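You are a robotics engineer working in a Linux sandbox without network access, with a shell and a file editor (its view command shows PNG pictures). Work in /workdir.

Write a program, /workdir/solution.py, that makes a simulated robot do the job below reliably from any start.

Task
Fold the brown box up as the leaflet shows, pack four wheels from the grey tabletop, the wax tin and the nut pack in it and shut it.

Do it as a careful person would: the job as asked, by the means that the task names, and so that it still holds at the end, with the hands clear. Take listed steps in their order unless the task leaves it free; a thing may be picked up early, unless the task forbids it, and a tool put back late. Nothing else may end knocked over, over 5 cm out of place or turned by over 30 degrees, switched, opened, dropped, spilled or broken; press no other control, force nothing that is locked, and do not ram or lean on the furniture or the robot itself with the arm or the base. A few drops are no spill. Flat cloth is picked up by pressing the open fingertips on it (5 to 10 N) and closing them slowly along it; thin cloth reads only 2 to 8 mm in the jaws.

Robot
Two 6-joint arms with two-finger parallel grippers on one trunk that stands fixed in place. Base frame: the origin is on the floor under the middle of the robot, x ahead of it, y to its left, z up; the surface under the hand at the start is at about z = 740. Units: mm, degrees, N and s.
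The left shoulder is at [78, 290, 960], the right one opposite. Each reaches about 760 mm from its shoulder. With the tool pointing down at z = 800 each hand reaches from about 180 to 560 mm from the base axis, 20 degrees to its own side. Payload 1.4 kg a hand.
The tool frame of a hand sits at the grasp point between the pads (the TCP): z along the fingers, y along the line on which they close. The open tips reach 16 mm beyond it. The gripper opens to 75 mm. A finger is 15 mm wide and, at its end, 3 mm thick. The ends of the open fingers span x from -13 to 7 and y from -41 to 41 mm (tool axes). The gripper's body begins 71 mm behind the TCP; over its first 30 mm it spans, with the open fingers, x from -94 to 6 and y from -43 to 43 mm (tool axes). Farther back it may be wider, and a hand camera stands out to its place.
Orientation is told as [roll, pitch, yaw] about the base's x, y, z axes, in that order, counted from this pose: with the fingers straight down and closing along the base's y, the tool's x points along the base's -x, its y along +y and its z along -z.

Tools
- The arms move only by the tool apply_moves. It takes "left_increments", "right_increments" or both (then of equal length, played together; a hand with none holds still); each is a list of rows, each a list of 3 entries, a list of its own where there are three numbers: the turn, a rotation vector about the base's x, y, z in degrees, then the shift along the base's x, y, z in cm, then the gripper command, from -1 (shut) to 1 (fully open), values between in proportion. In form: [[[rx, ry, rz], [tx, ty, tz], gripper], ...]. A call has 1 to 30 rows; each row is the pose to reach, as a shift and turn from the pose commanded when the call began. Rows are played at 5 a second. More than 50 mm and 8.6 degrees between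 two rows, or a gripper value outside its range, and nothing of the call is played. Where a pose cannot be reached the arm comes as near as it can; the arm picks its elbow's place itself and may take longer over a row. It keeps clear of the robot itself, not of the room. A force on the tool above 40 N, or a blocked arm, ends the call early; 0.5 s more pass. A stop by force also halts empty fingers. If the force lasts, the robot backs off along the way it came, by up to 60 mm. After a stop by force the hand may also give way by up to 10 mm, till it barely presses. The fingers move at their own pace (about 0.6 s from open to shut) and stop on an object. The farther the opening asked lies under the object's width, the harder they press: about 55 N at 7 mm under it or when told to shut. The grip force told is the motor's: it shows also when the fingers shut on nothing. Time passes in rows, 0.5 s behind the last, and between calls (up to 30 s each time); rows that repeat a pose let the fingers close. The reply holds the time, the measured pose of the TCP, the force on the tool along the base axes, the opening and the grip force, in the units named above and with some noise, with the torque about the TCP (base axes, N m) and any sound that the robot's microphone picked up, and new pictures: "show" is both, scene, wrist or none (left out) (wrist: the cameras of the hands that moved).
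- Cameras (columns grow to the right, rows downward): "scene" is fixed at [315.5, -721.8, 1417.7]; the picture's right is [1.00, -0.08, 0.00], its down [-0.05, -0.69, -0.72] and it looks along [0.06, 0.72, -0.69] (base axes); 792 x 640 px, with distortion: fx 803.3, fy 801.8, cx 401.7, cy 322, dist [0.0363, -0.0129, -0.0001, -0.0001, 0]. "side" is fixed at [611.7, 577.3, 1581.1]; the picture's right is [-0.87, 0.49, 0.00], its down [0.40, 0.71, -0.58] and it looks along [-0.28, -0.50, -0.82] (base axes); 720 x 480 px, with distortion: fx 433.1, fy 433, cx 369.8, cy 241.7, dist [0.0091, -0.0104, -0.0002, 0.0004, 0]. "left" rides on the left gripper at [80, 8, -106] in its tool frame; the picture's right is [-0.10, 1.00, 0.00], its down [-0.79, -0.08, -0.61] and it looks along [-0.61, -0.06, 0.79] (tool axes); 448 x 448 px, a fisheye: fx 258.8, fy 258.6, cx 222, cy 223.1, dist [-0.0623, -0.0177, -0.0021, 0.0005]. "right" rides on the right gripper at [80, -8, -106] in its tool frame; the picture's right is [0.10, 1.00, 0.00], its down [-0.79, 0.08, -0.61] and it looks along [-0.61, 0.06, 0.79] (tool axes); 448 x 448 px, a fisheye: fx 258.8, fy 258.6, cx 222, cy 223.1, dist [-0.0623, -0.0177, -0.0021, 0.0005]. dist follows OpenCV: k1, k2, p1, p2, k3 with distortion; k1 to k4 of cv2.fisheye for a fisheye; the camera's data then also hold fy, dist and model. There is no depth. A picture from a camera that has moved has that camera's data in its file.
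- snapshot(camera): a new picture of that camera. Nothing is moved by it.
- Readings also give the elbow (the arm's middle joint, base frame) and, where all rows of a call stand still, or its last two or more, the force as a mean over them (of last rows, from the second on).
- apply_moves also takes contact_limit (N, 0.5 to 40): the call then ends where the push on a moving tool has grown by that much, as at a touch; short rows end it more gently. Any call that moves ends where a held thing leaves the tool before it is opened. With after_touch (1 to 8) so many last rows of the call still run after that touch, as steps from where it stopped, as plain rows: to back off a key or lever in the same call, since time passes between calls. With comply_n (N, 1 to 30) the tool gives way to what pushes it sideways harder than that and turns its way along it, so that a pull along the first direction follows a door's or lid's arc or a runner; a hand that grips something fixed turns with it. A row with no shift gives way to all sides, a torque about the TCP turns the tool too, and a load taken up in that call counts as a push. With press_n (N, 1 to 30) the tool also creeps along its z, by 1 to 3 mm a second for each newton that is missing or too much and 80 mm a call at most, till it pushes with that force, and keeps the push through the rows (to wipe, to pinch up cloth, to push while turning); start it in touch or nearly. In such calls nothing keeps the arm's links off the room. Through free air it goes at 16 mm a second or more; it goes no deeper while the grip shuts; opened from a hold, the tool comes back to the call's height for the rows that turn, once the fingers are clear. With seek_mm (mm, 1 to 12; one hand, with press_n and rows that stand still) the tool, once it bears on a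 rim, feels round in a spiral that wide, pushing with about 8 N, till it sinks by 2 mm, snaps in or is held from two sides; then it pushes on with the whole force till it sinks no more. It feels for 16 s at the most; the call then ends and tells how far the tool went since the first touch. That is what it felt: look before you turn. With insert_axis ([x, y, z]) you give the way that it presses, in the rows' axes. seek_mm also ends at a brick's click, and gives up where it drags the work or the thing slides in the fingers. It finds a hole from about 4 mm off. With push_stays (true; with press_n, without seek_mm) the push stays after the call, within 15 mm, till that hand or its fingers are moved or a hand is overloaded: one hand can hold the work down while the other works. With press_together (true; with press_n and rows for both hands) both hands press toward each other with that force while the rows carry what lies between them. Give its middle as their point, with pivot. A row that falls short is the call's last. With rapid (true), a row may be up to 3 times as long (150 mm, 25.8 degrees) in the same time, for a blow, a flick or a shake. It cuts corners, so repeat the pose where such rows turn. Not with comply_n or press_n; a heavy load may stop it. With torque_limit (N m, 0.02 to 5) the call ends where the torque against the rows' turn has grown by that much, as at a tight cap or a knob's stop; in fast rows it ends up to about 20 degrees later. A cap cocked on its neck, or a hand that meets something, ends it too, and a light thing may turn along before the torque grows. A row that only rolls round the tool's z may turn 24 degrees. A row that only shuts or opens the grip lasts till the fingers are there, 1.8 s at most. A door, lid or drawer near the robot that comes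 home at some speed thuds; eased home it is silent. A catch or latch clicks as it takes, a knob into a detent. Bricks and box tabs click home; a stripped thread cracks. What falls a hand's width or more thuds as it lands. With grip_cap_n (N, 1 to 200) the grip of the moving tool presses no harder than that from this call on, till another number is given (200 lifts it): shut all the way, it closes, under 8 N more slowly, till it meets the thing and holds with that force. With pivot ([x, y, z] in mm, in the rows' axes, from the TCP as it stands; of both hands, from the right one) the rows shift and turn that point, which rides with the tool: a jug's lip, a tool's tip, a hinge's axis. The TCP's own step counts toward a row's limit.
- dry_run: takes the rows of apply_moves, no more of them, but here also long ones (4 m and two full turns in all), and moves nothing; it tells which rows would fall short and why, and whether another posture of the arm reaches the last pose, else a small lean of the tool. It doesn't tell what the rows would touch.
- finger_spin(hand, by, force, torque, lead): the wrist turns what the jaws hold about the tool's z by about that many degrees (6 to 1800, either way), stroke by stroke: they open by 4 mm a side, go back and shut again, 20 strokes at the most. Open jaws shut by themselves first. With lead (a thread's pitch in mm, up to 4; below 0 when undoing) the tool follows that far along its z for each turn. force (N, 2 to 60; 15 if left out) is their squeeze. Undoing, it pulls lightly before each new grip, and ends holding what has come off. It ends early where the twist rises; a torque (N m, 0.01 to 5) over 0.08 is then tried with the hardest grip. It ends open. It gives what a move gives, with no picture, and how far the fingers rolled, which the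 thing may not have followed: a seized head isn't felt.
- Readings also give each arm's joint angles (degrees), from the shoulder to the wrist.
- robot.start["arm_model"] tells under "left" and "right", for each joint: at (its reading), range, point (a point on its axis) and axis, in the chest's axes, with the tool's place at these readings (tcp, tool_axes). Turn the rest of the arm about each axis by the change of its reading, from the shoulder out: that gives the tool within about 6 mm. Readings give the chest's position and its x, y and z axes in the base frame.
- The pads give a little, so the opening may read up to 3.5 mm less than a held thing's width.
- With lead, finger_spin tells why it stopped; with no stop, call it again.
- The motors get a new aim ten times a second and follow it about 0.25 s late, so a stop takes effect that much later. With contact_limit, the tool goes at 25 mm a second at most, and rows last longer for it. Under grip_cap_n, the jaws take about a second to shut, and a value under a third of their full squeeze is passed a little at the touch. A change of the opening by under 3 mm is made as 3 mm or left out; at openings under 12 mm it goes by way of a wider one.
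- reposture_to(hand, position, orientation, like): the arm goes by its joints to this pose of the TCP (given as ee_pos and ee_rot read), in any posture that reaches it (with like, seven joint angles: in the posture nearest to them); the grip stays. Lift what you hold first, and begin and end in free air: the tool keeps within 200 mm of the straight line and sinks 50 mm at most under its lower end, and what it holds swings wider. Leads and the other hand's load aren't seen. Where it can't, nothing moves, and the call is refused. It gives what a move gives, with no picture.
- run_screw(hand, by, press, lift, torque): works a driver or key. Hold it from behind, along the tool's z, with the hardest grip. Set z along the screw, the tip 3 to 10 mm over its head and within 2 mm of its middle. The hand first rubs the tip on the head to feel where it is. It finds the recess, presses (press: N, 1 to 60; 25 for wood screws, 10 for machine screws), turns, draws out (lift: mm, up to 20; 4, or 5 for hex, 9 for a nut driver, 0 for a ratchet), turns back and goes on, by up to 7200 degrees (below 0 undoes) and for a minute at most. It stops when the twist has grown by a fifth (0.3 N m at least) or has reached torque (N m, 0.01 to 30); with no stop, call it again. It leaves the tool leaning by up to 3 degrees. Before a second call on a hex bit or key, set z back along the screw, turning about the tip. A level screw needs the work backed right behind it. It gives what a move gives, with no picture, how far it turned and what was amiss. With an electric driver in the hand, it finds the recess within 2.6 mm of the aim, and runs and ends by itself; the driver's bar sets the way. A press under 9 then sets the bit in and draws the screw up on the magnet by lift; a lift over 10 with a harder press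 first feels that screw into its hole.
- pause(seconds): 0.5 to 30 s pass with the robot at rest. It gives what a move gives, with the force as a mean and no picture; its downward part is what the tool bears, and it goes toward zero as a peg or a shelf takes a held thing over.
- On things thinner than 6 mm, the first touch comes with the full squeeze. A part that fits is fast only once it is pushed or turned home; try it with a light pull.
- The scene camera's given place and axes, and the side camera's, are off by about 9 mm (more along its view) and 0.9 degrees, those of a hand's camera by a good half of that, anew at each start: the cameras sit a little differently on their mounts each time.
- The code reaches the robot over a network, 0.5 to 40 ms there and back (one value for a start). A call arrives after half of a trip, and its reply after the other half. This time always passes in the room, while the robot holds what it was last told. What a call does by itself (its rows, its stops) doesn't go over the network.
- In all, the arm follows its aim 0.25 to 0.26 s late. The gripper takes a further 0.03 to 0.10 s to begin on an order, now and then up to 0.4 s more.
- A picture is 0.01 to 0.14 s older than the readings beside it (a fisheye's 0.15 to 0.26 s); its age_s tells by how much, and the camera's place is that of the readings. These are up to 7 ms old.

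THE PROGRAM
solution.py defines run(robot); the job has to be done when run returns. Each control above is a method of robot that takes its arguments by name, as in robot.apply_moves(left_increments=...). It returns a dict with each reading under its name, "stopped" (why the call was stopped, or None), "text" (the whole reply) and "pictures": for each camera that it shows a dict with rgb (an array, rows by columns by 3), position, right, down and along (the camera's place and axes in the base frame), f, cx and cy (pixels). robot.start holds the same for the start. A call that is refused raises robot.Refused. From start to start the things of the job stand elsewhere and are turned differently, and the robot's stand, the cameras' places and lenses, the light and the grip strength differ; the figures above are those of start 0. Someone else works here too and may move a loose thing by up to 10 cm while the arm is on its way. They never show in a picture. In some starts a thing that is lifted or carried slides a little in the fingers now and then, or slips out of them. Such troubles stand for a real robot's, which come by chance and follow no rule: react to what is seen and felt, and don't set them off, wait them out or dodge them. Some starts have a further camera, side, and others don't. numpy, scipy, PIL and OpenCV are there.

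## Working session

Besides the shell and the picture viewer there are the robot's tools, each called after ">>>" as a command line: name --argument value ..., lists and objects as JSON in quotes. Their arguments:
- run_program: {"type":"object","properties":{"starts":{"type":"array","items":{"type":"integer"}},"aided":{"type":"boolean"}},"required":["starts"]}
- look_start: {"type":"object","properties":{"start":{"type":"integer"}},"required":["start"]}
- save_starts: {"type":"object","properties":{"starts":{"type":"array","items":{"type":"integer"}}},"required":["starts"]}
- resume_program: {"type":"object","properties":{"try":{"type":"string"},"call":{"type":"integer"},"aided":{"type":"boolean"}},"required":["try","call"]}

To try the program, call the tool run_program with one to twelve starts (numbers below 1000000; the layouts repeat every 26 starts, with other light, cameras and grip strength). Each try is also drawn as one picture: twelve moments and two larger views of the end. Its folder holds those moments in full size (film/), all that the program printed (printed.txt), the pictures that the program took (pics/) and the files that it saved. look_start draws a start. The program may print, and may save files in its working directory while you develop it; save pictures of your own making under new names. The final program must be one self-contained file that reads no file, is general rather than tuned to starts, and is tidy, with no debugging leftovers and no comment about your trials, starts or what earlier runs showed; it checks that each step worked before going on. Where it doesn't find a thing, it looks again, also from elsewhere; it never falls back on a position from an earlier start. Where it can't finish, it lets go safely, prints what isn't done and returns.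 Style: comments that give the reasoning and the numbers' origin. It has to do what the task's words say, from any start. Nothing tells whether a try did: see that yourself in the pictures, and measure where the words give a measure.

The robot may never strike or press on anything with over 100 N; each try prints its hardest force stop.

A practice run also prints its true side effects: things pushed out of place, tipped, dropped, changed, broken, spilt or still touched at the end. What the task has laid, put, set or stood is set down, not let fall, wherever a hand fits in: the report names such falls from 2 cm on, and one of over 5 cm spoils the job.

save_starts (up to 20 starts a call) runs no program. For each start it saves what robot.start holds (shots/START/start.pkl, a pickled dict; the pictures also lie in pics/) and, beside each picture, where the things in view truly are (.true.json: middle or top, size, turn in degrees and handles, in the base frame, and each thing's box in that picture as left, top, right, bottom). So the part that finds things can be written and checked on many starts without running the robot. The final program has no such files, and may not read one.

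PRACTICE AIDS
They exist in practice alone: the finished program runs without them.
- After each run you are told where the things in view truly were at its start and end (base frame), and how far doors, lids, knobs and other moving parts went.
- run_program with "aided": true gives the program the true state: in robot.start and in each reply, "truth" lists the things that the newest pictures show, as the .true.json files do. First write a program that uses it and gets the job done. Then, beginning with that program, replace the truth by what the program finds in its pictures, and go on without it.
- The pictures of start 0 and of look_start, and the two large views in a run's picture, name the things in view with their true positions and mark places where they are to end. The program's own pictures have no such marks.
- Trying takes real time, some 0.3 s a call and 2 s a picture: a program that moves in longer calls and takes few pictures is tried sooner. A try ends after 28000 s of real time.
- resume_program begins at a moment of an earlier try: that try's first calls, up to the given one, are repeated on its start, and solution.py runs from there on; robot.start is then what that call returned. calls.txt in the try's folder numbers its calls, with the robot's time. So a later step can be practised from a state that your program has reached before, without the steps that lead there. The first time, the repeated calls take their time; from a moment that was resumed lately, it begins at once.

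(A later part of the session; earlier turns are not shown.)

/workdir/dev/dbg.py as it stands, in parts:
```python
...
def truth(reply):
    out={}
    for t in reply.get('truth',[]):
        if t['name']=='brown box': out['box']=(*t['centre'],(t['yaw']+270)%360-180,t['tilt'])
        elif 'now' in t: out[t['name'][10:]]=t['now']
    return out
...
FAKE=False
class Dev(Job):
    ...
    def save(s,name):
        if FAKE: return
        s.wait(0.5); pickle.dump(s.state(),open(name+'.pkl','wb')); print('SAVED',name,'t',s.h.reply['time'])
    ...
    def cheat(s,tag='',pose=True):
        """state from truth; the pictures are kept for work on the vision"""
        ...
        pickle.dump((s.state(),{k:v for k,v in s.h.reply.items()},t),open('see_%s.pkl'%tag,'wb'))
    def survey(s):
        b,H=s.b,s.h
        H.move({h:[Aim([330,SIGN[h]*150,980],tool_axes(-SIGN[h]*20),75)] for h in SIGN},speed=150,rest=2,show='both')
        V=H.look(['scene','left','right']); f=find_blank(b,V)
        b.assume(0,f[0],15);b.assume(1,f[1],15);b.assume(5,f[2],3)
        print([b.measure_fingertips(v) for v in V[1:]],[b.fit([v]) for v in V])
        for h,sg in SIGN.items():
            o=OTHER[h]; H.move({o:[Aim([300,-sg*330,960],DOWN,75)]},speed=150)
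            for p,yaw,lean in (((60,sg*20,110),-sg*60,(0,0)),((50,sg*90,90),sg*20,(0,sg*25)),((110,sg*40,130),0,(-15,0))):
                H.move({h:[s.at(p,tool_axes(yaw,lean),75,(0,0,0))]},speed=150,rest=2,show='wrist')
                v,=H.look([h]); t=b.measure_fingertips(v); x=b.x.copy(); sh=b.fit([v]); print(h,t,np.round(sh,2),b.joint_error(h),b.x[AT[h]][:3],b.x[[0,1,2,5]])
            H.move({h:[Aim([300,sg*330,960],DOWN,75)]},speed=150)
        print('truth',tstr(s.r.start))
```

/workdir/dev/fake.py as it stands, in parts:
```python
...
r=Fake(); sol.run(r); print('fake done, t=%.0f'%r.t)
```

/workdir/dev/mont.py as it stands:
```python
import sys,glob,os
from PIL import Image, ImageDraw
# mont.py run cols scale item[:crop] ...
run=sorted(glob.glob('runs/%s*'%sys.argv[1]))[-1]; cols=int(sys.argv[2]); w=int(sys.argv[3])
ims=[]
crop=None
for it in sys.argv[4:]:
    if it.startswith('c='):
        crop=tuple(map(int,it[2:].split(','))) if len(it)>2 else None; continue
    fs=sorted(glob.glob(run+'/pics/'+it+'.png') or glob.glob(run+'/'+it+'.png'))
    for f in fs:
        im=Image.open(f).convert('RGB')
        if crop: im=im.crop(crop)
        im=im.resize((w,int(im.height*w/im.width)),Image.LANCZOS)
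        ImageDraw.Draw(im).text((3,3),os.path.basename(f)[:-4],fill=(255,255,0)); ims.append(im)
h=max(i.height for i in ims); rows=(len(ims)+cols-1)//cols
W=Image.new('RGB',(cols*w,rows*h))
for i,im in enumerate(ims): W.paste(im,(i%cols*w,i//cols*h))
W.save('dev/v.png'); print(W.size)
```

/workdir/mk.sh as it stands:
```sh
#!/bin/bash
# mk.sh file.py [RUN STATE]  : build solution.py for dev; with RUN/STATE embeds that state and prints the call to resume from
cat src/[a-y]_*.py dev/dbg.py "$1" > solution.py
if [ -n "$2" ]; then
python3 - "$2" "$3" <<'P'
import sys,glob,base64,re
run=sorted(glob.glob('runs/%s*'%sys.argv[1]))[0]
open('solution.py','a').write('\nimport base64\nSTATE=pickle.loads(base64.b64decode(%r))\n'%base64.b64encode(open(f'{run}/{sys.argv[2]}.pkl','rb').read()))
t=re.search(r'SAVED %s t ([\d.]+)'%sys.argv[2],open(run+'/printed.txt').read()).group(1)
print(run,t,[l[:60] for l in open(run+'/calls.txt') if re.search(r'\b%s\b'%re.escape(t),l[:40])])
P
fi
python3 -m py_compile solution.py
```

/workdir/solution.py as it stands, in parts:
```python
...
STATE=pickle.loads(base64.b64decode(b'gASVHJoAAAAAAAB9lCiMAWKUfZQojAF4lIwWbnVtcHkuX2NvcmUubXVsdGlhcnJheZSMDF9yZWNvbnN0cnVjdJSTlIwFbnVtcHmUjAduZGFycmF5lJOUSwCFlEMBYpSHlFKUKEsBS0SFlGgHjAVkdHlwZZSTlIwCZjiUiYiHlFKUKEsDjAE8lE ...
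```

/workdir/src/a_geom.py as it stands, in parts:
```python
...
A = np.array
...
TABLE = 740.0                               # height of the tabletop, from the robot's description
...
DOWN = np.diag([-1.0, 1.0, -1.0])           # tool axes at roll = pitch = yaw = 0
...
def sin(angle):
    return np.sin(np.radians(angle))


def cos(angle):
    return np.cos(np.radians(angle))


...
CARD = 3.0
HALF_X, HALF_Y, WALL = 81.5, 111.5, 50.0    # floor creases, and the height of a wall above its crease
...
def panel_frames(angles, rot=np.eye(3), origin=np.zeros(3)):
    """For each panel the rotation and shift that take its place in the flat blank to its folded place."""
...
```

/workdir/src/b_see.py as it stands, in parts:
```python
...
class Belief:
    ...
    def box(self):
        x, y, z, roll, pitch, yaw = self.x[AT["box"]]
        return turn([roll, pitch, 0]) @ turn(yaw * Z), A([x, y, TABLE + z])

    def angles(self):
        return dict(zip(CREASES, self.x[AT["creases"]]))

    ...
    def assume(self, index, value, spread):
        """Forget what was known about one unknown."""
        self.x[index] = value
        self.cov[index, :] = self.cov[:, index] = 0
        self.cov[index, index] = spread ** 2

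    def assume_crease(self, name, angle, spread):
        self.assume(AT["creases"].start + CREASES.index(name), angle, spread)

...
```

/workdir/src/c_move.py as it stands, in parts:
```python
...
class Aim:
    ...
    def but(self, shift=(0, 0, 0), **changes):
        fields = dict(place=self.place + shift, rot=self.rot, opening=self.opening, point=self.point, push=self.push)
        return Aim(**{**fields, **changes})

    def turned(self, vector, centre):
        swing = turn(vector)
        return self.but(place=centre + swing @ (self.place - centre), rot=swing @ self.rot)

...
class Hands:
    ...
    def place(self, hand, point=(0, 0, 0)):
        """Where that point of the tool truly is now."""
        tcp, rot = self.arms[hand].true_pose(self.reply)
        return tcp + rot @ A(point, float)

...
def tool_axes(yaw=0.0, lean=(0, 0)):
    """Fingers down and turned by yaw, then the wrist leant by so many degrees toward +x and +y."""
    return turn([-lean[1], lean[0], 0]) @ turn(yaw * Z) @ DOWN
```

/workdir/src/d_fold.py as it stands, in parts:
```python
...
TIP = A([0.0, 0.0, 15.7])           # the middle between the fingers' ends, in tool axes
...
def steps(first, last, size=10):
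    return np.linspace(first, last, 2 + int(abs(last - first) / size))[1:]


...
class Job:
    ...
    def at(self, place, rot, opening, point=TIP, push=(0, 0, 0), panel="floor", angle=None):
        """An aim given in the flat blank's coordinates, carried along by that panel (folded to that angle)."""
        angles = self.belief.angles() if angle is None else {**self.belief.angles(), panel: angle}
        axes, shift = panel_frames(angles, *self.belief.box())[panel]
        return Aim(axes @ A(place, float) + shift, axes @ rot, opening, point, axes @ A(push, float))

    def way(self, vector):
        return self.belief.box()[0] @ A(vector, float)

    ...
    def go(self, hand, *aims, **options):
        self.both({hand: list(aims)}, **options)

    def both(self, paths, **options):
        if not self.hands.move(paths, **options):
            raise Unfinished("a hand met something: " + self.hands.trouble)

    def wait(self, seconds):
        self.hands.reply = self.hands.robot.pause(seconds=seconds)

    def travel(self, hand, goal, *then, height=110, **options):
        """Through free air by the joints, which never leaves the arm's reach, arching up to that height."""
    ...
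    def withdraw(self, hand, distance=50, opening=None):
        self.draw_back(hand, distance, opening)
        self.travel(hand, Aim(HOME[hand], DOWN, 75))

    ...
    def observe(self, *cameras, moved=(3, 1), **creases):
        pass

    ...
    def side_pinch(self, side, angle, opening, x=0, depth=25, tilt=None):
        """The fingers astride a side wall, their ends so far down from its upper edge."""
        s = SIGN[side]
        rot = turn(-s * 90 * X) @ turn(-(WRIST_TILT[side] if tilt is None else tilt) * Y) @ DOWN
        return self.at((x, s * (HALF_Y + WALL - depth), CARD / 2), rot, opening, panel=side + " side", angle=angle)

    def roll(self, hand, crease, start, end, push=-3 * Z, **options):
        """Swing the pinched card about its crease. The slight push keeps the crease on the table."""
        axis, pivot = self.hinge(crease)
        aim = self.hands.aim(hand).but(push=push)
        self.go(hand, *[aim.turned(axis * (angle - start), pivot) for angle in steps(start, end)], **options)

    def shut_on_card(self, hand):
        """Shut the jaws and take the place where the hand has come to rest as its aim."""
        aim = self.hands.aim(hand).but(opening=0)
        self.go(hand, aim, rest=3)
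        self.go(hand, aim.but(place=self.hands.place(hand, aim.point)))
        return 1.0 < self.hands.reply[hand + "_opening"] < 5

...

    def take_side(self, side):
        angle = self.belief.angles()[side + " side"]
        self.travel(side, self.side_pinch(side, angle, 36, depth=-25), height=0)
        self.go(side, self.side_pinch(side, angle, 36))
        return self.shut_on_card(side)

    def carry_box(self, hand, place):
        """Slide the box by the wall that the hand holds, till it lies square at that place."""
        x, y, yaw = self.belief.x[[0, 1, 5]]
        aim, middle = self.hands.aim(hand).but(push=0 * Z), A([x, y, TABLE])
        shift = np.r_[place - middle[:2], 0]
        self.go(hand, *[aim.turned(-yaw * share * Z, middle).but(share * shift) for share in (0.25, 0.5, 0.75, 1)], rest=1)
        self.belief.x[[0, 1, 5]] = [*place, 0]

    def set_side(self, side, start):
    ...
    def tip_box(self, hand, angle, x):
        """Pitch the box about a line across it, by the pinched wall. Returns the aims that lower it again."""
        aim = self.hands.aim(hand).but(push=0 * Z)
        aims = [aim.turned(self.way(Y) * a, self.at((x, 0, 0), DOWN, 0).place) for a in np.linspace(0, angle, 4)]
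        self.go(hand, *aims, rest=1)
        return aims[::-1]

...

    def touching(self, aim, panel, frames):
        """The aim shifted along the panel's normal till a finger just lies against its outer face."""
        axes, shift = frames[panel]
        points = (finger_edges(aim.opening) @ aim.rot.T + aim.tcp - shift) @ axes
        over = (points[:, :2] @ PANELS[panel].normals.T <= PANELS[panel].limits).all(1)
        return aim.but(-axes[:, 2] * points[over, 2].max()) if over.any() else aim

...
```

>>> resume_program --try "033_start24" --call 123 --aided true

```text
start 24: the program ran to its end; ended at 288 s after 42 calls; force stops 0; side effects: tyre box is still touched; picture: runs/036_start24/film.png
truly, at the start (base frame, mm): brown box middle [340.0, -43.0, 742.0], turned -83.0 degrees; wheel middle [318.0, 181.0, 754.0], turned -80.0 degrees; brown box inside top [341.0, -42.0, 743.0], turned -83.0 degrees; wheel middle [361.0, 320.0, 754.0], turned -74.0 degrees; wheel middle [463.0, 341.0, 754.0], turned -44.0 degrees; wheel middle [414.0, 187.0, 754.0], turned -52.0 degrees; wax tin middle [570.0, -275.0, 753.0], turned -9.0 degrees; nut pack middle [399.0, -339.0, 751.0], turned -177.0 degrees; brown box front wall middle [234.0, -56.0, 741.0], turned to 0.0 degrees (shut 90.0, open 0.0); brown box wall top middle [206.0, -59.0, 741.0], turned to 0.0 degrees (shut 90.0, open 0.0); brown box inner wall middle [179.0, -62.0, 741.0], turned to 0.0 degrees (shut 90.0, open 0.0); brown box right front ear middle [250.0, -191.0, 742.0], turned to 0.0 degrees (shut 90.0, open 0.0); brown box right side middle [356.0, -178.0, 742.0], turned to -0.0 degrees (shut 90.0, open 0.0); brown box left front ear middle [216.0, 79.0, 742.0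], turned to 0.0 degrees (shut 90.0, open 0.0); brown box left side middle [323.0, 93.0, 742.0], turned to -0.0 degrees (shut 90.0, open 0.0); brown box back wall middle [445.0, -29.0, 742.0], turned to -0.0 degrees (shut 90.0, open 0.0)
truly, at the end (base frame, mm): brown box middle [399.0, -42.0, 741.0], turned -90.0 degrees; wheel middle [318.0, 182.0, 754.0], turned -80.0 degrees; brown box inside top [400.0, -42.0, 743.0], turned -90.0 degrees; wheel middle [361.0, 320.0, 754.0], turned -74.0 degrees; wheel middle [463.0, 341.0, 754.0], turned -44.0 degrees; wheel middle [414.0, 187.0, 754.0], turned -52.0 degrees; wax tin middle [570.0, -275.0, 753.0], turned -9.0 degrees; nut pack middle [399.0, -339.0, 751.0], turned -177.0 degrees; brown box right front ear middle [315.0, -128.0, 770.0], turned to 80.6 degrees (shut 90.0, open 0.0); brown box front wall middle [292.0, -41.0, 742.0], turned to 0.5 degrees (shut 90.0, open 0.0); brown box left side middle [399.0, 73.0, 766.0], turned to 82.3 degrees (shut 90.0, open 0.0); brown box wall top middle [264.0, -41.0, 742.0], turned to -0.0 degrees (shut 90.0, open 0.0); brown box right side middle [398.0, -157.0, 766.0], turned to 82.3 degrees (shut 90.0, open 0.0); brown box left front ear middle [314.0, 45.0, 770.0], turned to 75.9 degrees (shut 90.0, open 0.0); brown box inner wall middle [237.0, -41.0, 742.0], turned to -0.0 degrees (shut 90.0, open 0.0); brown box back wall middle [505.0, -42.0, 741.0], turned to 0.0 degrees (shut 90.0, open 0.0)
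truly, parts that move: brown box front wall turns from 90 (shut) to 0 (open) degrees: 0 at the start, 0 to 1 on the way, 0.5 at the end; brown box wall top turns from 90 (shut) to 0 (open) degrees: 0 at the start, 0 to 0 on the way, -0 at the end; brown box inner wall turns from 90 (shut) to 0 (open) degrees: 0 at the start, 0 to 0 on the way, -0 at the end; brown box right front ear turns from 90 (shut) to 0 (open) degrees: 0 at the start, -1 to 148.5 on the way, 80.6 at the end; brown box right side turns from 90 (shut) to 0 (open) degrees: -0 at the start, -0 to 86 on the way, 82.3 at the end; brown box left front ear turns from 90 (shut) to 0 (open) degrees: 0 at the start, -1 to 140.2 on the way, 75.9 at the end; brown box left side turns from 90 (shut) to 0 (open) degrees: -0 at the start, -0 to 88.1 on the way, 82.3 at the end; brown box back wall turns from 90 (shut) to 0 (open) degrees: -0 at the start, -0.1 to 2.5 on the way, 0 at the end
ress:789 l 10,30,-1 d -0,-1,7 F -2,1,5 w0 box=399,-42,741,0,0 feR=80 sL=82 feL=76 sR=82 
press:790 l 10,30,2 d -0,2,1 F 3,-2,15 w0 box=399,-42,741,0,0 feR=80 sL=82 feL=76 sR=82 
raise_fro:932 r -160,-88,25 d 17,6,6 F -3,1,-0 w0 box=399,-42,741,0,0 feR=80 sL=82 feL=76 sR=82 
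raise_fro:932 r -201,-88,31 d 20,6,-0 F 3,-0,-4 w0 box=399,-42,741,0,0 sL=82 feR=80 feL=76 sR=82 
raise_fro:932 r -171,-88,70 d 24,4,-2 F 0,0,-2 w0 box=399,-42,741,0,0 feR=80 sL=82 feL=76 sR=82 
raise_fro:932 r -130,-88,85 d 23,2,-7 F -2,1,1 w0 box=399,-42,741,0,0 feR=80 sL=82 feL=76 sR=82 
raise_fro:934 r -160,-88,25 d 13,6,4 F 1,-0,2 w0 box=399,-42,741,0,0 feR=80 sL=82 feL=76 sR=82 
withdraw:780 r -143,-118,61 d 0,-1,0 F -0,0,-2 w0 box=399,-42,741,0,0 feR=80 sL=82 feL=76 sR=82 
withdraw:781 r -108,-323,221 d 0,1,2 F -1,1,-1 w75 box=399,-42,741,0,0 sL=82 feL=76 feR=80 sR=82 
== front box=[399. -42. 741.   0.   0.] sL=82.0 feL=76.0 feR=80.0 sR=82.0
   fit [0.8 0.9 0.9] [398.  -42.3  -0.8  -0.7]
SAVED front t 267.4
roll_fron:944 r -165,-60,75 d -2,1,-0 F -0,0,2 w0 box=399,-42,741,0,0 sL=82 feL=76 feR=80 sR=82 
roll_fron:945 r -110,-60,85 d -1,0,-1 F -2,-2,-0 w0 box=399,-42,741,0,0 feR=80 sL=82 feL=76 sR=82 
roll_fron:949 r -85,-60,88 d 30,10,9 F -2,-2,1 w45 box=399,-42,741,0,0 feR=80 sL=82 feL=76 sR=82 
roll_fron:949 r -74,-60,87 d 29,9,6 F -2,-1,-1 w45 box=399,-42,741,0,0 feR=80 sL=82 feL=76 sR=82 
roll_fron:949 r -64,-60,84 d 25,6,2 F -2,-2,-0 w45 box=399,-42,741,0,0 feR=80 sL=82 feL=76 sR=82 
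roll_fron:949 r -55,-60,79 d 18,5,-0 F -3,-1,-0 w45 box=399,-42,741,0,0 feR=80 sL=82 feL=76 sR=82 
roll_fron:949 r -47,-60,72 d 11,3,-4 F -2,-1,-0 w45 box=399,-42,741,0,0 feR=80 sL=82 sR=82 feL=76 
roll_fron:949 r -42,-60,64 d 1,0,-7 F -2,-1,0 w48 box=399,-42,741,0,0 feR=80 sL=82 sR=82 feL=76 
roll_fron:949 r -39,-60,54 d -11,-4,-12 F 2,2,0 w51 box=399,-42,741,0,0 feR=80 sR=82 sL=82 feL=76 
roll_fron:949 r -39,-60,45 d -21,-9,-13 F 1,-1,2 w51 box=399,-42,741,0,0 feR=80 sL=82 sR=82 feL=76 
roll_fron:949 r -42,-60,36 d -30,-11,-14 F 0,-1,2 w48 box=399,-42,741,0,0 feR=80 sL=82 sR=82 feL=76 
roll_fron:949 r -47,-60,28 d -5,-2,-5 F -0,-0,-0 w43 box=399,-42,741,0,0 feR=80 sR=82 sL=82 feL=76 
roll_fron:949 r -54,-60,22 d -3,-1,-2 F -0,-1,1 w36 box=399,-42,741,0,0 feR=81 sR=82 sL=82 feL=76 
roll_fron:949 r -63,-60,18 d -2,-1,-1 F 0,-0,1 w28 box=399,-42,741,0,0 feR=81 sR=82 sL=82 feL=76 
roll_fron:949 r -72,-60,15 d -2,-2,-2 F 1,1,-1 w18 box=399,-42,741,0,0 feR=81 sL=82 sR=82 feL=76 
SAVED rolled t 287.8
```

```bash
cd /workdir; head -12 runs/036_start24/printed.txt; ls runs/036_start24/pics | head -30 | tr '\n' ' '
```

```text
take_side:848 l -0,123,76 d -1,1,-2 F 0,0,1 w36 box=396,-56,741,1,0 sL=82 feL=76 feR=81 
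take_side:849 l -0,115,26 d -2,0,-1 F 0,2,2 w36 box=396,-56,741,1,0 sL=82 feL=76 feR=81 
take_side:850 l -0,115,26 d -1,-1,-1 F 0,0,3 w2 box=397,-52,742,1,0 sL=81 feL=76 feR=80 
take_side:850 l -1,115,25 d -0,-0,-0 F 0,0,3 w2 box=397,-52,742,1,0 sL=81 feL=76 feR=80 
tip_box:870 l 5,115,49 d 0,-0,-0 F -3,2,-0 w2 box=399,-54,764,1,8 sL=82 feL=76 B=2 feR=80 
raise_fro:921 r -150,-143,19 d -3,1,-1 F -2,-0,4 w0 box=399,-54,763,1,8 sL=82 feL=76 feR=80 sR=82 
raise_fro:922 r -150,-88,16 d -3,-2,-0 F 2,-2,-3 w0 box=399,-49,762,1,9 sL=82 feL=76 feR=80 sR=86 
raise_fro:923 l 1,115,33 d 0,3,0 F 4,-1,-1 w2 box=399,-47,759,2,6 sL=88 feL=76 feR=80 sR=82 
raise_fro:924 l -20,122,78 d -0,1,1 F 2,-1,-2 w36 box=399,-42,742,0,0 feR=80 sL=82 feL=76 sR=82 
press:788 l 10,30,15 d -1,-0,-0 F 2,-2,0 w0 box=399,-42,742,0,0 feR=80 sL=82 feL=76 sR=82 
press:789 l 10,30,-1 d -0,-1,7 F -2,1,5 w0 box=399,-42,741,0,0 feR=80 sL=82 feL=76 sR=82 
press:790 l 10,30,2 d -0,2,1 F 3,-2,15 w0 box=399,-42,741,0,0 feR=80 sL=82 feL=76 sR=82 
158_scene.json 158_scene.png 159_scene.json 159_scene.png 160_scene.json 160_scene.png 161_scene.json 161_scene.png 162_scene.json 162_scene.png 163_scene.json 163_scene.png 164_scene.json 164_scene.png 165_scene.json 165_scene.png 166_scene.json 166_scene.png 167_scene.json 167_scene.png 168_scene.json 168_scene.png 169_scene.json 169_scene.png 170_scene.json 170_scene.png 171_scene.json 171_scene.png 172_scene.json 172_scene.png 
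```

```bash
cd /workdir; python3 dev/mont.py 036 3 520 c=120,180,560,520 163_scene 164_scene 165_scene 166_scene 169_scene 170_scene
```

```text
(1560, 802)
```

View /workdir/dev/v.png

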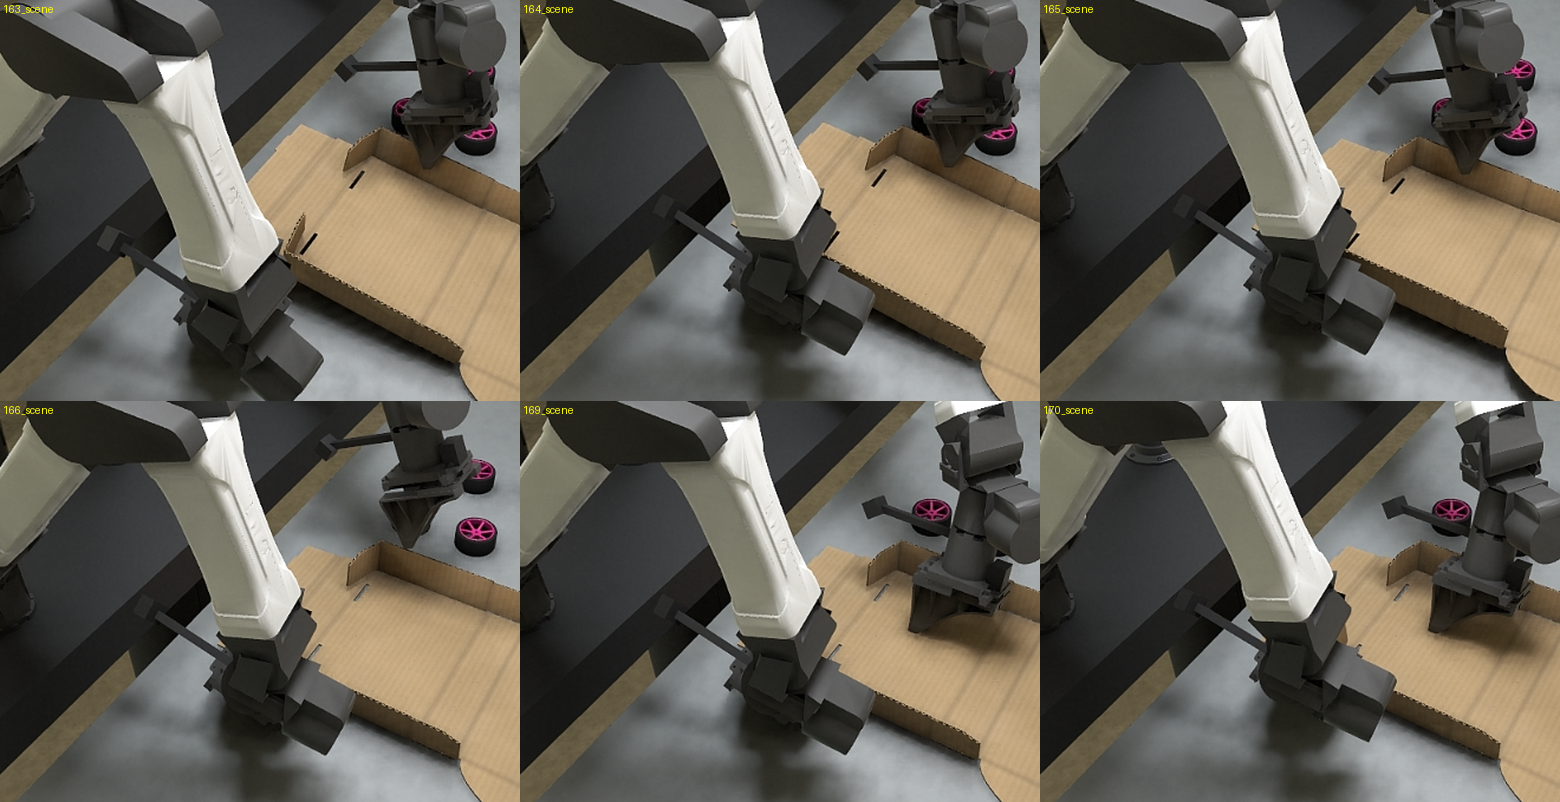

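```bash
cd /workdir
python3 - <<'P'
s=open('src/d_fold.py').read()
s=s.replace('''    def take_side(self, side):
        angle = self.belief.angles()[side + " side"]
        self.travel(side, self.side_pinch(side, angle, 36, depth=-25), height=0)
        self.go(side, self.side_pinch(side, angle, 36))
        return self.shut_on_card(side)

    def carry_box(self, hand, place):
        """Slide the box by the wall that the hand holds, till it lies square at that place."""
        x, y, yaw = self.belief.x[[0, 1, 5]]
        aim, middle = self.hands.aim(hand).but(push=0 * Z), A([x, y, TABLE])
        shift = np.r_[place - middle[:2], 0]
        self.go(hand, *[aim.turned(-yaw * share * Z, middle).but(share * shift) for share in (0.25, 0.5, 0.75, 1)], rest=1)
        self.belief.x[[0, 1, 5]] = [*place, 0]
''','''    def take_side(self, side, **where):
        angle = self.belief.angles()[side + " side"]
        self.travel(side, self.side_pinch(side, angle, 36, depth=-25, **where), height=0)
        self.go(side, self.side_pinch(side, angle, 36, **where))
        return self.shut_on_card(side)

    def carry_box(self, hand, x, y, yaw):
        """Slide the box by the wall that the hand holds."""
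        change = A([x, y, yaw]) - self.belief.x[[0, 1, 5]]
        aim, middle = self.hands.aim(hand).but(push=0 * Z), self.belief.box()[1]
        self.go(hand, *[aim.turned(change[2] * share * Z, middle).but(share * change * [1, 1, 0]) for share in steps(0, 1, 0.13)], rest=1)
        self.belief.x[[0, 1, 5]] += change
''')
i=s.index('    def touching')
s=s[:i]+'''    def on_front_flap(self, wall, top, inner, lean, opening, push=(0, 0, 0), reach=170, y=-20):
        """The left hand's farther fingertip on the outside of the inner wall, with the three creases at these angles."""
        axes, shift = panel_frames({"front wall": wall, "wall top": top, "inner wall": inner})["inner wall"]
        corner = np.interp(wall + top + inner, [160, 200], [3, 0])
        return self.at(axes @ A([-reach, y, 0]) + shift, tool_axes(90, (-lean, 0)), opening, (0, -opening / 2 - corner, TIP[2]), push)

    def fold_front_wall(self):
        self.take_side("right", x=15, tilt=-20)
        self.roll("right", "right side", self.belief.angles()["right side"], 93, 0 * Z)
        self.belief.assume_crease("right side", 93, 2)
        self.carry_box("right", 420, -40, -50)
        self.observe("scene")
        held = self.hands.aim("right")
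        lower = self.tip_box("right", 9, 150)
        low = self.at((-160, -20, 14), tool_axes(90, (-45, 0)), 0)
        self.travel("left", low.but(self.way([-55, 0, 45])), low.but(self.way([-45, 0, 3])))
        self.go("left", low)

        def normal(angle):
            return A([sin(angle), 0, cos(angle)])

        self.both({"right": [held.but(push=-15 * Z)], "left": [self.on_front_flap(20, 10, 9, 45, 0, 3 * normal(45), 160)]}, speed=40)
        for a, b in ((20, 50), (50, 70), (70, 90)):
            self.go("left", *[self.on_front_flap(angle, 11, 10, 45, max(0, angle - 45), 4.5 * normal(angle + 10)) for angle in steps(a, b)])
        for bend in range(30, 181, 15):
            top = min(bend - 15, 95)
            lean = np.interp(bend, [20, 45, 90, 120, 135], [45, 35, 15, 3, 0])
            push = np.interp(bend, [20, 45], [5, 9]) * normal(90 + bend)
            push[0] = max(push[0], 2)
            tip = self.on_front_flap(90, top, bend - top, lean, 0, reach=170)
            span = (tip.place - self.at((-HALF_X - CARD / 2, 0, 0), DOWN, 0).place) @ self.way(X)
            opening = span / cos(lean) + np.interp(bend, [30, 90, 120, 165, 180], [30, 8, 0, 0, -8])
            self.go("left", self.on_front_flap(90, top, bend - top, lean, opening, push), speed=50)
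        self.wait(2)
        self.withdraw("left", opening=30)
        self.withdraw("right", opening=30)
'''
open('src/d_fold.py','w').write(s)
s=open('dev/dbg.py').read()
s=s.replace("    def survey(s):","""    def observe(s,*a,**k):
        if FAKE: return
        t=truth(s.r.snapshot(camera='scene')); print('   obs belief',s.b.x[[0,1,5]],'true',t.get('box'))
        for i,j in((0,0),(1,1),(5,3)): s.b.assume(i,t['box'][j]-(i==0),1.5 if i<5 else .7)
    def survey(s):""")
open('dev/dbg.py','w').write(s)
P
cat > dev/e6.py <<'P'
def run(robot):
    d=Dev(robot,STATE); d.trace=2
    d.fold_front_wall(); d.cheat('front'); d.save('front')
P
./mk.sh dev/e6.py 033 ears; python3 dev/fake.py -v
```

```text
runs/033_start24 219.6 ['123 219.6 s pause\n']
take_side:848 ['right'] {'joint': 8, 'elbow': 39, 'body': 60, 'table': 92, 'easel': 210, 'hands': 327}
take_side:849 ['right'] {'joint': 10, 'elbow': 41, 'body': 60, 'table': 39, 'easel': 201, 'hands': 322}
take_side:850 ['right'] {'joint': 16, 'elbow': 43, 'body': 60, 'table': 41, 'easel': 201, 'hands': 322}
take_side:850 ['right'] {'joint': 18, 'elbow': 45, 'body': 60, 'table': 47, 'easel': 200, 'hands': 320}
fold_front_wall:916 ['right'] {'joint': 12, 'elbow': 38, 'body': 60, 'table': 41, 'easel': 172, 'hands': 291}
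carry_box:856 ['right'] {'joint': 15, 'elbow': 42, 'body': 60, 'table': 48, 'easel': 181, 'hands': 243}
tip_box:869 ['right'] {'joint': 34, 'elbow': 77, 'body': 60, 'table': 44, 'easel': 231, 'hands': 243}
fold_front_wall:923 ['left'] {'joint': 3, 'elbow': 90, 'body': -14, 'table': 38, 'easel': 182, 'hands': 217}
fold_front_wall:924 ['left'] {'joint': 8, 'elbow': 140, 'body': -16, 'table': 33, 'easel': 197, 'hands': 190}
fold_front_wall:929 ['right', 'left'] {'joint': 15, 'elbow': 81, 'body': 7, 'table': 22, 'easel': 190, 'hands': 132}
fold_front_wall:931 ['left'] {'joint': 16, 'elbow': 132, 'body': 34, 'table': 81, 'easel': 186, 'hands': 99}
fold_front_wall:931 ['left'] {'joint': 24, 'elbow': 128, 'body': 60, 'table': 106, 'easel': 171, 'hands': 89}
fold_front_wall:931 ['left'] {'joint': 29, 'elbow': 123, 'body': 60, 'table': 87, 'easel': 153, 'hands': 81}
fold_front_wall:940 ['left'] {'joint': 35, 'elbow': 120, 'body': 60, 'table': 78, 'easel': 148, 'hands': 85}
fold_front_wall:940 ['left'] {'joint': 36, 'elbow': 113, 'body': 60, 'table': 71, 'easel': 139, 'hands': 83}
fold_front_wall:940 ['left'] {'joint': 37, 'elbow': 106, 'body': 60, 'table': 67, 'easel': 133, 'hands': 71}
fold_front_wall:940 ['left'] {'joint': 36, 'elbow': 98, 'body': 60, 'table': 64, 'easel': 129, 'hands': 59}
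fold_front_wall:940 ['left'] {'joint': 36, 'elbow': 89, 'body': 60, 'table': 65, 'easel': 120, 'hands': 38}
fold_front_wall:940 ['left'] {'joint': 35, 'elbow': 80, 'body': 60, 'table': 65, 'easel': 111, 'hands': 18}
fold_front_wall:940 ['left'] {'joint': 34, 'elbow': 71, 'body': 60, 'table': 65, 'easel': 102, 'hands': -1}
fold_front_wall:940 ['left'] {'joint': 34, 'elbow': 67, 'body': 60, 'table': 64, 'easel': 99, 'hands': -8}
fold_front_wall:940 ['left'] {'joint': 35, 'elbow': 69, 'body': 60, 'table': 62, 'easel': 98, 'hands': -5}
fold_front_wall:940 ['left'] {'joint': 35, 'elbow': 70, 'body': 60, 'table': 73, 'easel': 100, 'hands': 1}
fold_front_wall:940 ['left'] {'joint': 35, 'elbow': 69, 'body': 60, 'table': 73, 'easel': 100, 'hands': 1}
withdraw:780 ['left'] {'joint': 34, 'elbow': 66, 'body': 60, 'table': 69, 'easel': 102, 'hands': 3}
withdraw:781 ['left'] {'joint': 17, 'elbow': 66, 'body': 60, 'table': 149, 'easel': 120, 'hands': 80}
withdraw:780 ['right'] {'joint': 33, 'elbow': 78, 'body': 60, 'table': 30, 'easel': 230, 'hands': 244}
withdraw:781 ['right'] {'joint': 18, 'elbow': 77, 'body': 60, 'table': 125, 'easel': 262, 'hands': 258}
fake done, t=46
```

```bash
cd /workdir; sed -i 's/tool_axes(90, (-lean, 0)), opening, (0, -opening \/ 2 - corner, TIP\[2\])/tool_axes(-90, (-lean, 0)), opening, (0, opening \/ 2 + corner, TIP[2])/; s/reach=170, y=-20/reach=170, y=25/; s/self.at((-160, -20, 14), tool_axes(90, (-45, 0)), 0)/self.at((-160, 25, 14), tool_axes(-90, (-45, 0)), 0)/' src/d_fold.py; ./mk.sh dev/e6.py 033 ears; python3 dev/fake.py -v | cut -c1-140
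```

```text
runs/033_start24 219.6 ['123 219.6 s pause\n']
take_side:848 ['right'] {'joint': 8, 'elbow': 39, 'body': 60, 'table': 92, 'easel': 210, 'hands': 327}
take_side:849 ['right'] {'joint': 10, 'elbow': 41, 'body': 60, 'table': 39, 'easel': 201, 'hands': 322}
take_side:850 ['right'] {'joint': 16, 'elbow': 43, 'body': 60, 'table': 41, 'easel': 201, 'hands': 322}
take_side:850 ['right'] {'joint': 18, 'elbow': 45, 'body': 60, 'table': 47, 'easel': 200, 'hands': 320}
fold_front_wall:916 ['right'] {'joint': 12, 'elbow': 38, 'body': 60, 'table': 41, 'easel': 172, 'hands': 291}
carry_box:856 ['right'] {'joint': 15, 'elbow': 42, 'body': 60, 'table': 48, 'easel': 181, 'hands': 243}
tip_box:869 ['right'] {'joint': 34, 'elbow': 77, 'body': 60, 'table': 44, 'easel': 231, 'hands': 243}
fold_front_wall:923 ['left'] {'joint': 0, 'elbow': 90, 'body': 1, 'table': 38, 'easel': 184, 'hands': 201}
fold_front_wall:924 ['left'] {'joint': 4, 'elbow': 143, 'body': 13, 'table': 34, 'easel': 186, 'hands': 192}
fold_front_wall:929 ['right', 'left'] {'joint': 12, 'elbow': 81, 'body': 38, 'table': 22, 'easel': 177, 'hands': 130}
fold_front_wall:931 ['left'] {'joint': 13, 'elbow': 135, 'body': 54, 'table': 82, 'easel': 175, 'hands': 108}
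fold_front_wall:931 ['left'] {'joint': 21, 'elbow': 130, 'body': 60, 'table': 107, 'easel': 165, 'hands': 89}
fold_front_wall:931 ['left'] {'joint': 25, 'elbow': 126, 'body': 60, 'table': 86, 'easel': 151, 'hands': 69}
fold_front_wall:940 ['left'] {'joint': 25, 'elbow': 122, 'body': 60, 'table': 78, 'easel': 149, 'hands': 63}
fold_front_wall:940 ['left'] {'joint': 25, 'elbow': 116, 'body': 60, 'table': 69, 'easel': 142, 'hands': 55}
fold_front_wall:940 ['left'] {'joint': 25, 'elbow': 108, 'body': 60, 'table': 64, 'easel': 137, 'hands': 53}
fold_front_wall:940 ['left'] {'joint': 26, 'elbow': 100, 'body': 60, 'table': 61, 'easel': 131, 'hands': 52}
fold_front_wall:940 ['left'] {'joint': 27, 'elbow': 91, 'body': 60, 'table': 62, 'easel': 118, 'hands': 41}
fold_front_wall:940 ['left'] {'joint': 27, 'elbow': 82, 'body': 60, 'table': 63, 'easel': 103, 'hands': 33}
fold_front_wall:940 ['left'] {'joint': 27, 'elbow': 73, 'body': 60, 'table': 63, 'easel': 89, 'hands': 29}
fold_front_wall:940 ['left'] {'joint': 26, 'elbow': 69, 'body': 60, 'table': 62, 'easel': 83, 'hands': 30}
fold_front_wall:940 ['left'] {'joint': 26, 'elbow': 71, 'body': 60, 'table': 60, 'easel': 84, 'hands': 33}
fold_front_wall:940 ['left'] {'joint': 26, 'elbow': 72, 'body': 60, 'table': 71, 'easel': 85, 'hands': 32}
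fold_front_wall:940 ['left'] {'joint': 26, 'elbow': 72, 'body': 60, 'table': 72, 'easel': 84, 'hands': 33}
withdraw:780 ['left'] {'joint': 26, 'elbow': 68, 'body': 60, 'table': 68, 'easel': 87, 'hands': 34}
withdraw:781 ['left'] {'joint': 17, 'elbow': 67, 'body': 60, 'table': 149, 'easel': 120, 'hands': 64}
withdraw:780 ['right'] {'joint': 33, 'elbow': 78, 'body': 60, 'table': 30, 'easel': 230, 'hands': 244}
withdraw:781 ['right'] {'joint': 18, 'elbow': 77, 'body': 60, 'table': 125, 'easel': 262, 'hands': 257}
fake done, t=49
```

```bash
cd /workdir; sed -i 's/self.carry_box("right", 420, -40, -50)/self.carry_box("right", 430, -70, -50)/; s/self.way(\[-55, 0, 45\])), low.but(self.way(\[-45, 0, 3\]))/self.way([-45, 0, 60])), low.but(self.way([-40, 0, 3]))/' src/d_fold.py; ./mk.sh dev/e6.py 033 ears; python3 dev/fake.py | cut -c1-140
```

```text
runs/033_start24 219.6 ['123 219.6 s pause\n']
fake done, t=48
```

>>> resume_program --try "033_start24" --call 123 --aided true

```text
start 24: the program ran to its end; ended at 275 s after 36 calls; force stops 0; side effects: none; picture: runs/037_start24/film.png
truly, at the start (base frame, mm): brown box middle [340.0, -43.0, 742.0], turned -83.0 degrees; wheel middle [318.0, 181.0, 754.0], turned -80.0 degrees; brown box inside top [341.0, -42.0, 743.0], turned -83.0 degrees; wheel middle [361.0, 320.0, 754.0], turned -74.0 degrees; wheel middle [463.0, 341.0, 754.0], turned -44.0 degrees; wheel middle [414.0, 187.0, 754.0], turned -52.0 degrees; wax tin middle [570.0, -275.0, 753.0], turned -9.0 degrees; nut pack middle [399.0, -339.0, 751.0], turned -177.0 degrees; brown box front wall middle [234.0, -56.0, 741.0], turned to 0.0 degrees (shut 90.0, open 0.0); brown box wall top middle [206.0, -59.0, 741.0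], turned to 0.0 degrees (shut 90.0, open 0.0); brown box inner wall middle [179.0, -62.0, 741.0], turned to 0.0 degrees (shut 90.0, open 0.0); brown box right front ear middle [250.0, -191.0, 742.0], turned to 0.0 degrees (shut 90.0, open 0.0); brown box right side middle [356.0, -178.0, 742.0], turned to -0.0 degrees (shut 90.0, open 0.0); brown box left front ear middle [216.0, 79.0, 742.0], turned to 0.0 degrees (shut 90.0, open 0.0); brown box left side middle [323.0, 93.0, 742.0], turned to -0.0 degrees (shut 90.0, open 0.0); brown box back wall middle [445.0, -29.0, 742.0], turned to -0.0 degrees (shut 90.0, open 0.0)
truly, at the end (base frame, mm): brown box middle [440.0, -71.0, 741.0], turned -139.0 degrees; wheel middle [318.0, 182.0, 754.0], turned -80.0 degrees; brown box inside top [441.0, -73.0, 743.0], turned -139.0 degrees; wheel middle [361.0, 320.0, 754.0], turned -74.0 degrees; wheel middle [463.0, 341.0, 754.0], turned -44.0 degrees; wheel middle [414.0, 187.0, 754.0], turned -52.0 degrees; wax tin middle [485.0, -382.0, 753.0], turned 79.0 degrees; nut pack middle [399.0, -339.0, 751.0], turned -177.0 degrees; brown box inner wall middle [334.0, 50.0, 747.0], turned to -0.6 degrees (shut 90.0, open 0.0); brown box right back ear middle [423.0, -226.0, 766.0], turned to 1.5 degrees (shut 90.0, open 0.0); brown box wall top middle [352.0, 30.0, 745.0], turned to -1.0 degrees (shut 90.0, open 0.0); brown box right lid wing middle [482.0, -313.0, 742.0], turned to 1.1 degrees (shut 90.0, open 0.0); brown box left front ear middle [449.0, 50.0, 770.0], turned to 75.8 degrees (shut 90.0, open 0.0); brown box right side middle [353.0, -147.0, 766.0], turned to 82.4 degrees (shut 90.0, open 0.0); brown box front wall middle [370.0, 9.0, 743.0], turned to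 4.2 degrees (shut 90.0, open 0.0); brown box right front ear middle [320.0, -65.0, 770.0], turned to 80.6 degrees (shut 90.0, open 0.0)
truly, parts that move: brown box front wall turns from 90 (shut) to 0 (open) degrees: 0 at the start, 0 to 15.6 on the way, 4.2 at the end; brown box wall top turns from 90 (shut) to 0 (open) degrees: 0 at the start, -1.1 to 10 on the way, -1 at the end; brown box inner wall turns from 90 (shut) to 0 (open) degrees: 0 at the start, -0.6 to 8.6 on the way, -0.6 at the end; brown box right front ear turns from 90 (shut) to 0 (open) degrees: 0 at the start, 0 to 81.3 on the way, 80.6 at the end; brown box right side turns from 90 (shut) to 0 (open) degrees: -0 at the start, -0 to 92 on the way, 82.4 at the end; brown box left front ear turns from 90 (shut) to 0 (open) degrees: 0 at the start, 0 to 76 on the way, 75.8 at the end; brown box left side turns from 90 (shut) to 0 (open) degrees: -0 at the start, -0 to 82.3 on the way, 82.2 at the end; brown box back wall turns from 90 (shut) to 0 (open) degrees: -0 at the start, -0.1 to 2.3 on the way, 0 at the end
-2,-2,-1 w2 box=435,-68,759,-49,7 sR=92 feR=80 B=2 
fold_fron:923 l -200,25,17 d -0,-1,-1 F -1,1,3 w0 box=435,-68,759,-49,7 sR=92 feR=80 B=2 feL=76 
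fold_fron:924 l -160,25,14 d -0,0,-1 F -2,2,5 w0 box=435,-68,759,-49,7 sR=92 feR=80 feL=76 B=2 
fold_fron:929 r 16,-112,25 d 10,3,-2 F 6,0,14 w2 box=439,-71,741,-49,0 sR=90 I=9 T=10 beR=2 F=16 feR=81 feL=76 
fold_fron:929 l -152,25,35 d 4,1,5 F -2,1,-6 w0 box=439,-71,741,-49,0 sR=90 I=9 T=10 beR=2 F=16 feR=81 feL=76 
fold_fron:931 l -129,25,75 d 31,-0,41 F 0,-0,-1 w6 box=440,-71,741,-49,0 sR=91 beR=2 feR=81 feL=76 F=4 
fold_fron:931 l -101,25,87 d 25,-3,31 F -4,1,1 w25 box=440,-71,741,-49,0 sR=91 beR=2 feR=81 feL=76 F=4 
fold_fron:931 l -70,25,88 d 16,-3,19 F -3,-0,1 w45 box=440,-71,741,-49,0 sR=91 beR=2 F=4 feL=76 feR=81 
fold_fron:940 l -65,25,86 d 11,-5,7 F -3,0,2 w54 box=440,-71,741,-49,0 sR=91 F=4 beR=2 feL=76 feR=81 
fold_fron:940 l -57,25,81 d 0,-7,-9 F -4,-1,1 w57 box=440,-71,741,-49,0 sR=91 F=4 feL=76 beR=2 feR=81 
fold_fron:940 l -50,25,73 d -14,-9,-24 F -3,-1,3 w57 box=440,-71,741,-49,0 sR=91 F=4 feL=76 beR=2 feR=81 
fold_fron:940 l -45,25,64 d -30,-8,-34 F -3,1,1 w54 box=440,-71,741,-49,0 sR=91 F=4 feL=76 beR=2 feR=81 
fold_fron:940 l -43,25,55 d -27,-8,-31 F -3,0,1 w51 box=440,-71,741,-49,0 sR=91 F=4 feL=76 beR=2 feR=81 
fold_fron:940 l -44,25,45 d -19,-8,-27 F -4,1,1 w44 box=440,-71,741,-49,0 sR=91 F=4 feL=76 beR=2 feR=81 sL=82 
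fold_fron:940 l -47,25,36 d -9,-7,-22 F -7,0,2 w37 box=440,-71,741,-49,0 sR=91 F=4 feL=76 beR=2 feR=81 sL=82 
fold_fron:940 l -51,25,29 d -1,-6,-17 F -5,-0,1 w32 box=440,-71,741,-49,0 sR=91 F=4 feL=76 beR=2 feR=81 sL=82 
fold_fron:940 l -58,25,24 d 4,-5,-14 F 3,1,-1 w25 box=440,-71,741,-49,0 sR=91 F=4 feL=76 beR=2 feR=81 sL=82 
fold_fron:940 l -65,25,20 d 10,-2,-5 F 1,0,-1 w18 box=440,-71,741,-49,0 sR=91 F=4 feL=76 beR=2 feR=81 sL=82 
fold_fron:940 l -74,25,19 d 12,-1,-1 F 0,1,-1 w2 box=440,-71,741,-49,0 sR=91 F=4 feL=76 beR=2 feR=81 sL=82 
withdraw:780 l -74,25,69 d -2,1,-1 F -4,-1,-2 w30 box=440,-71,741,-49,0 sR=91 F=4 feL=76 beR=2 feR=81 sL=82 
withdraw:781 l -301,87,221 d -0,0,1 F 2,1,-0 w73 box=440,-71,741,-49,0 sR=91 beR=2 feR=81 F=4 
withdraw:780 r 33,-110,71 d 0,0,-1 F -0,1,-2 w30 box=440,-71,741,-49,0 sR=82 beR=2 feR=81 F=4 
withdraw:781 r 145,-315,221 d -1,-0,1 F 2,1,1 w75 box=440,-71,741,-49,0 beR=2 feL=76 sR=82 F=4 feR=81 
== front box=[440. -71. 741. -49.   0.] feL=76.0 sR=82.0 F=4.0 feR=81.0
   fit [0.9 0.9 0.9] [438.3 -72.   -0.9 -49.5]
SAVED front t 275.0
```

```bash
cd /workdir; head -12 runs/037_start24/printed.txt; ls runs/037_start24/pics/*.png | head -14 | tr '\n' ' '; python3 dev/mont.py 037 3 520 c=200,120,560,400 '16[5-9]_scene' 170_scene
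```

```text
take_side:848 r 15,-122,76 d -1,1,-1 F -3,-1,-0 w36 box=396,-56,741,1,0 sR=82 feR=81 
take_side:849 r 15,-115,26 d -2,-0,0 F -0,-1,1 w36 box=396,-56,741,1,0 sR=82 feR=81 
take_side:850 r 15,-115,26 d -4,2,-2 F -2,-0,2 w2 box=396,-58,741,1,0 sR=83 feR=81 
take_side:850 r 11,-113,25 d -1,1,1 F 4,0,-0 w2 box=395,-58,742,1,0 sR=83 feR=81 
fold_fron:916 r 11,-108,25 d -2,2,3 F -5,-3,2 w2 box=394,-55,743,1,1 sR=92 feR=80 
carry_box:856 r -42,-92,25 d -2,4,2 F 3,1,-1 w2 box=428,-62,742,-48,0 sR=92 feR=80 
   obs belief [430. -70. -50.] true (428.0, -62.0, 742.0, -48.0, 0)
tip_box:869 r 21,-112,45 d 1,2,-2 F -2,-2,-1 w2 box=435,-68,759,-49,7 sR=92 feR=80 B=2 
fold_fron:923 l -200,25,17 d -0,-1,-1 F -1,1,3 w0 box=435,-68,759,-49,7 sR=92 feR=80 B=2 feL=76 
fold_fron:924 l -160,25,14 d -0,0,-1 F -2,2,5 w0 box=435,-68,759,-49,7 sR=92 feR=80 feL=76 B=2 
fold_fron:929 r 16,-112,25 d 10,3,-2 F 6,0,14 w2 box=439,-71,741,-49,0 sR=90 I=9 T=10 beR=2 F=16 feR=81 feL=76 
fold_fron:929 l -152,25,35 d 4,1,5 F -2,1,-6 w0 box=439,-71,741,-49,0 sR=90 I=9 T=10 beR=2 F=16 feR=81 feL=76 
runs/037_start24/pics/159_scene.png runs/037_start24/pics/160_scene.png runs/037_start24/pics/161_scene.png runs/037_start24/pics/162_scene.png runs/037_start24/pics/163_scene.png runs/037_start24/pics/164_scene.png runs/037_start24/pics/165_scene.png runs/037_start24/pics/166_scene.png runs/037_start24/pics/167_scene.png runs/037_start24/pics/168_scene.png runs/037_start24/pics/169_scene.png runs/037_start24/pics/170_scene.png runs/037_start24/pics/171_scene.png runs/037_start24/pics/172_scene.png (1560, 808)
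```

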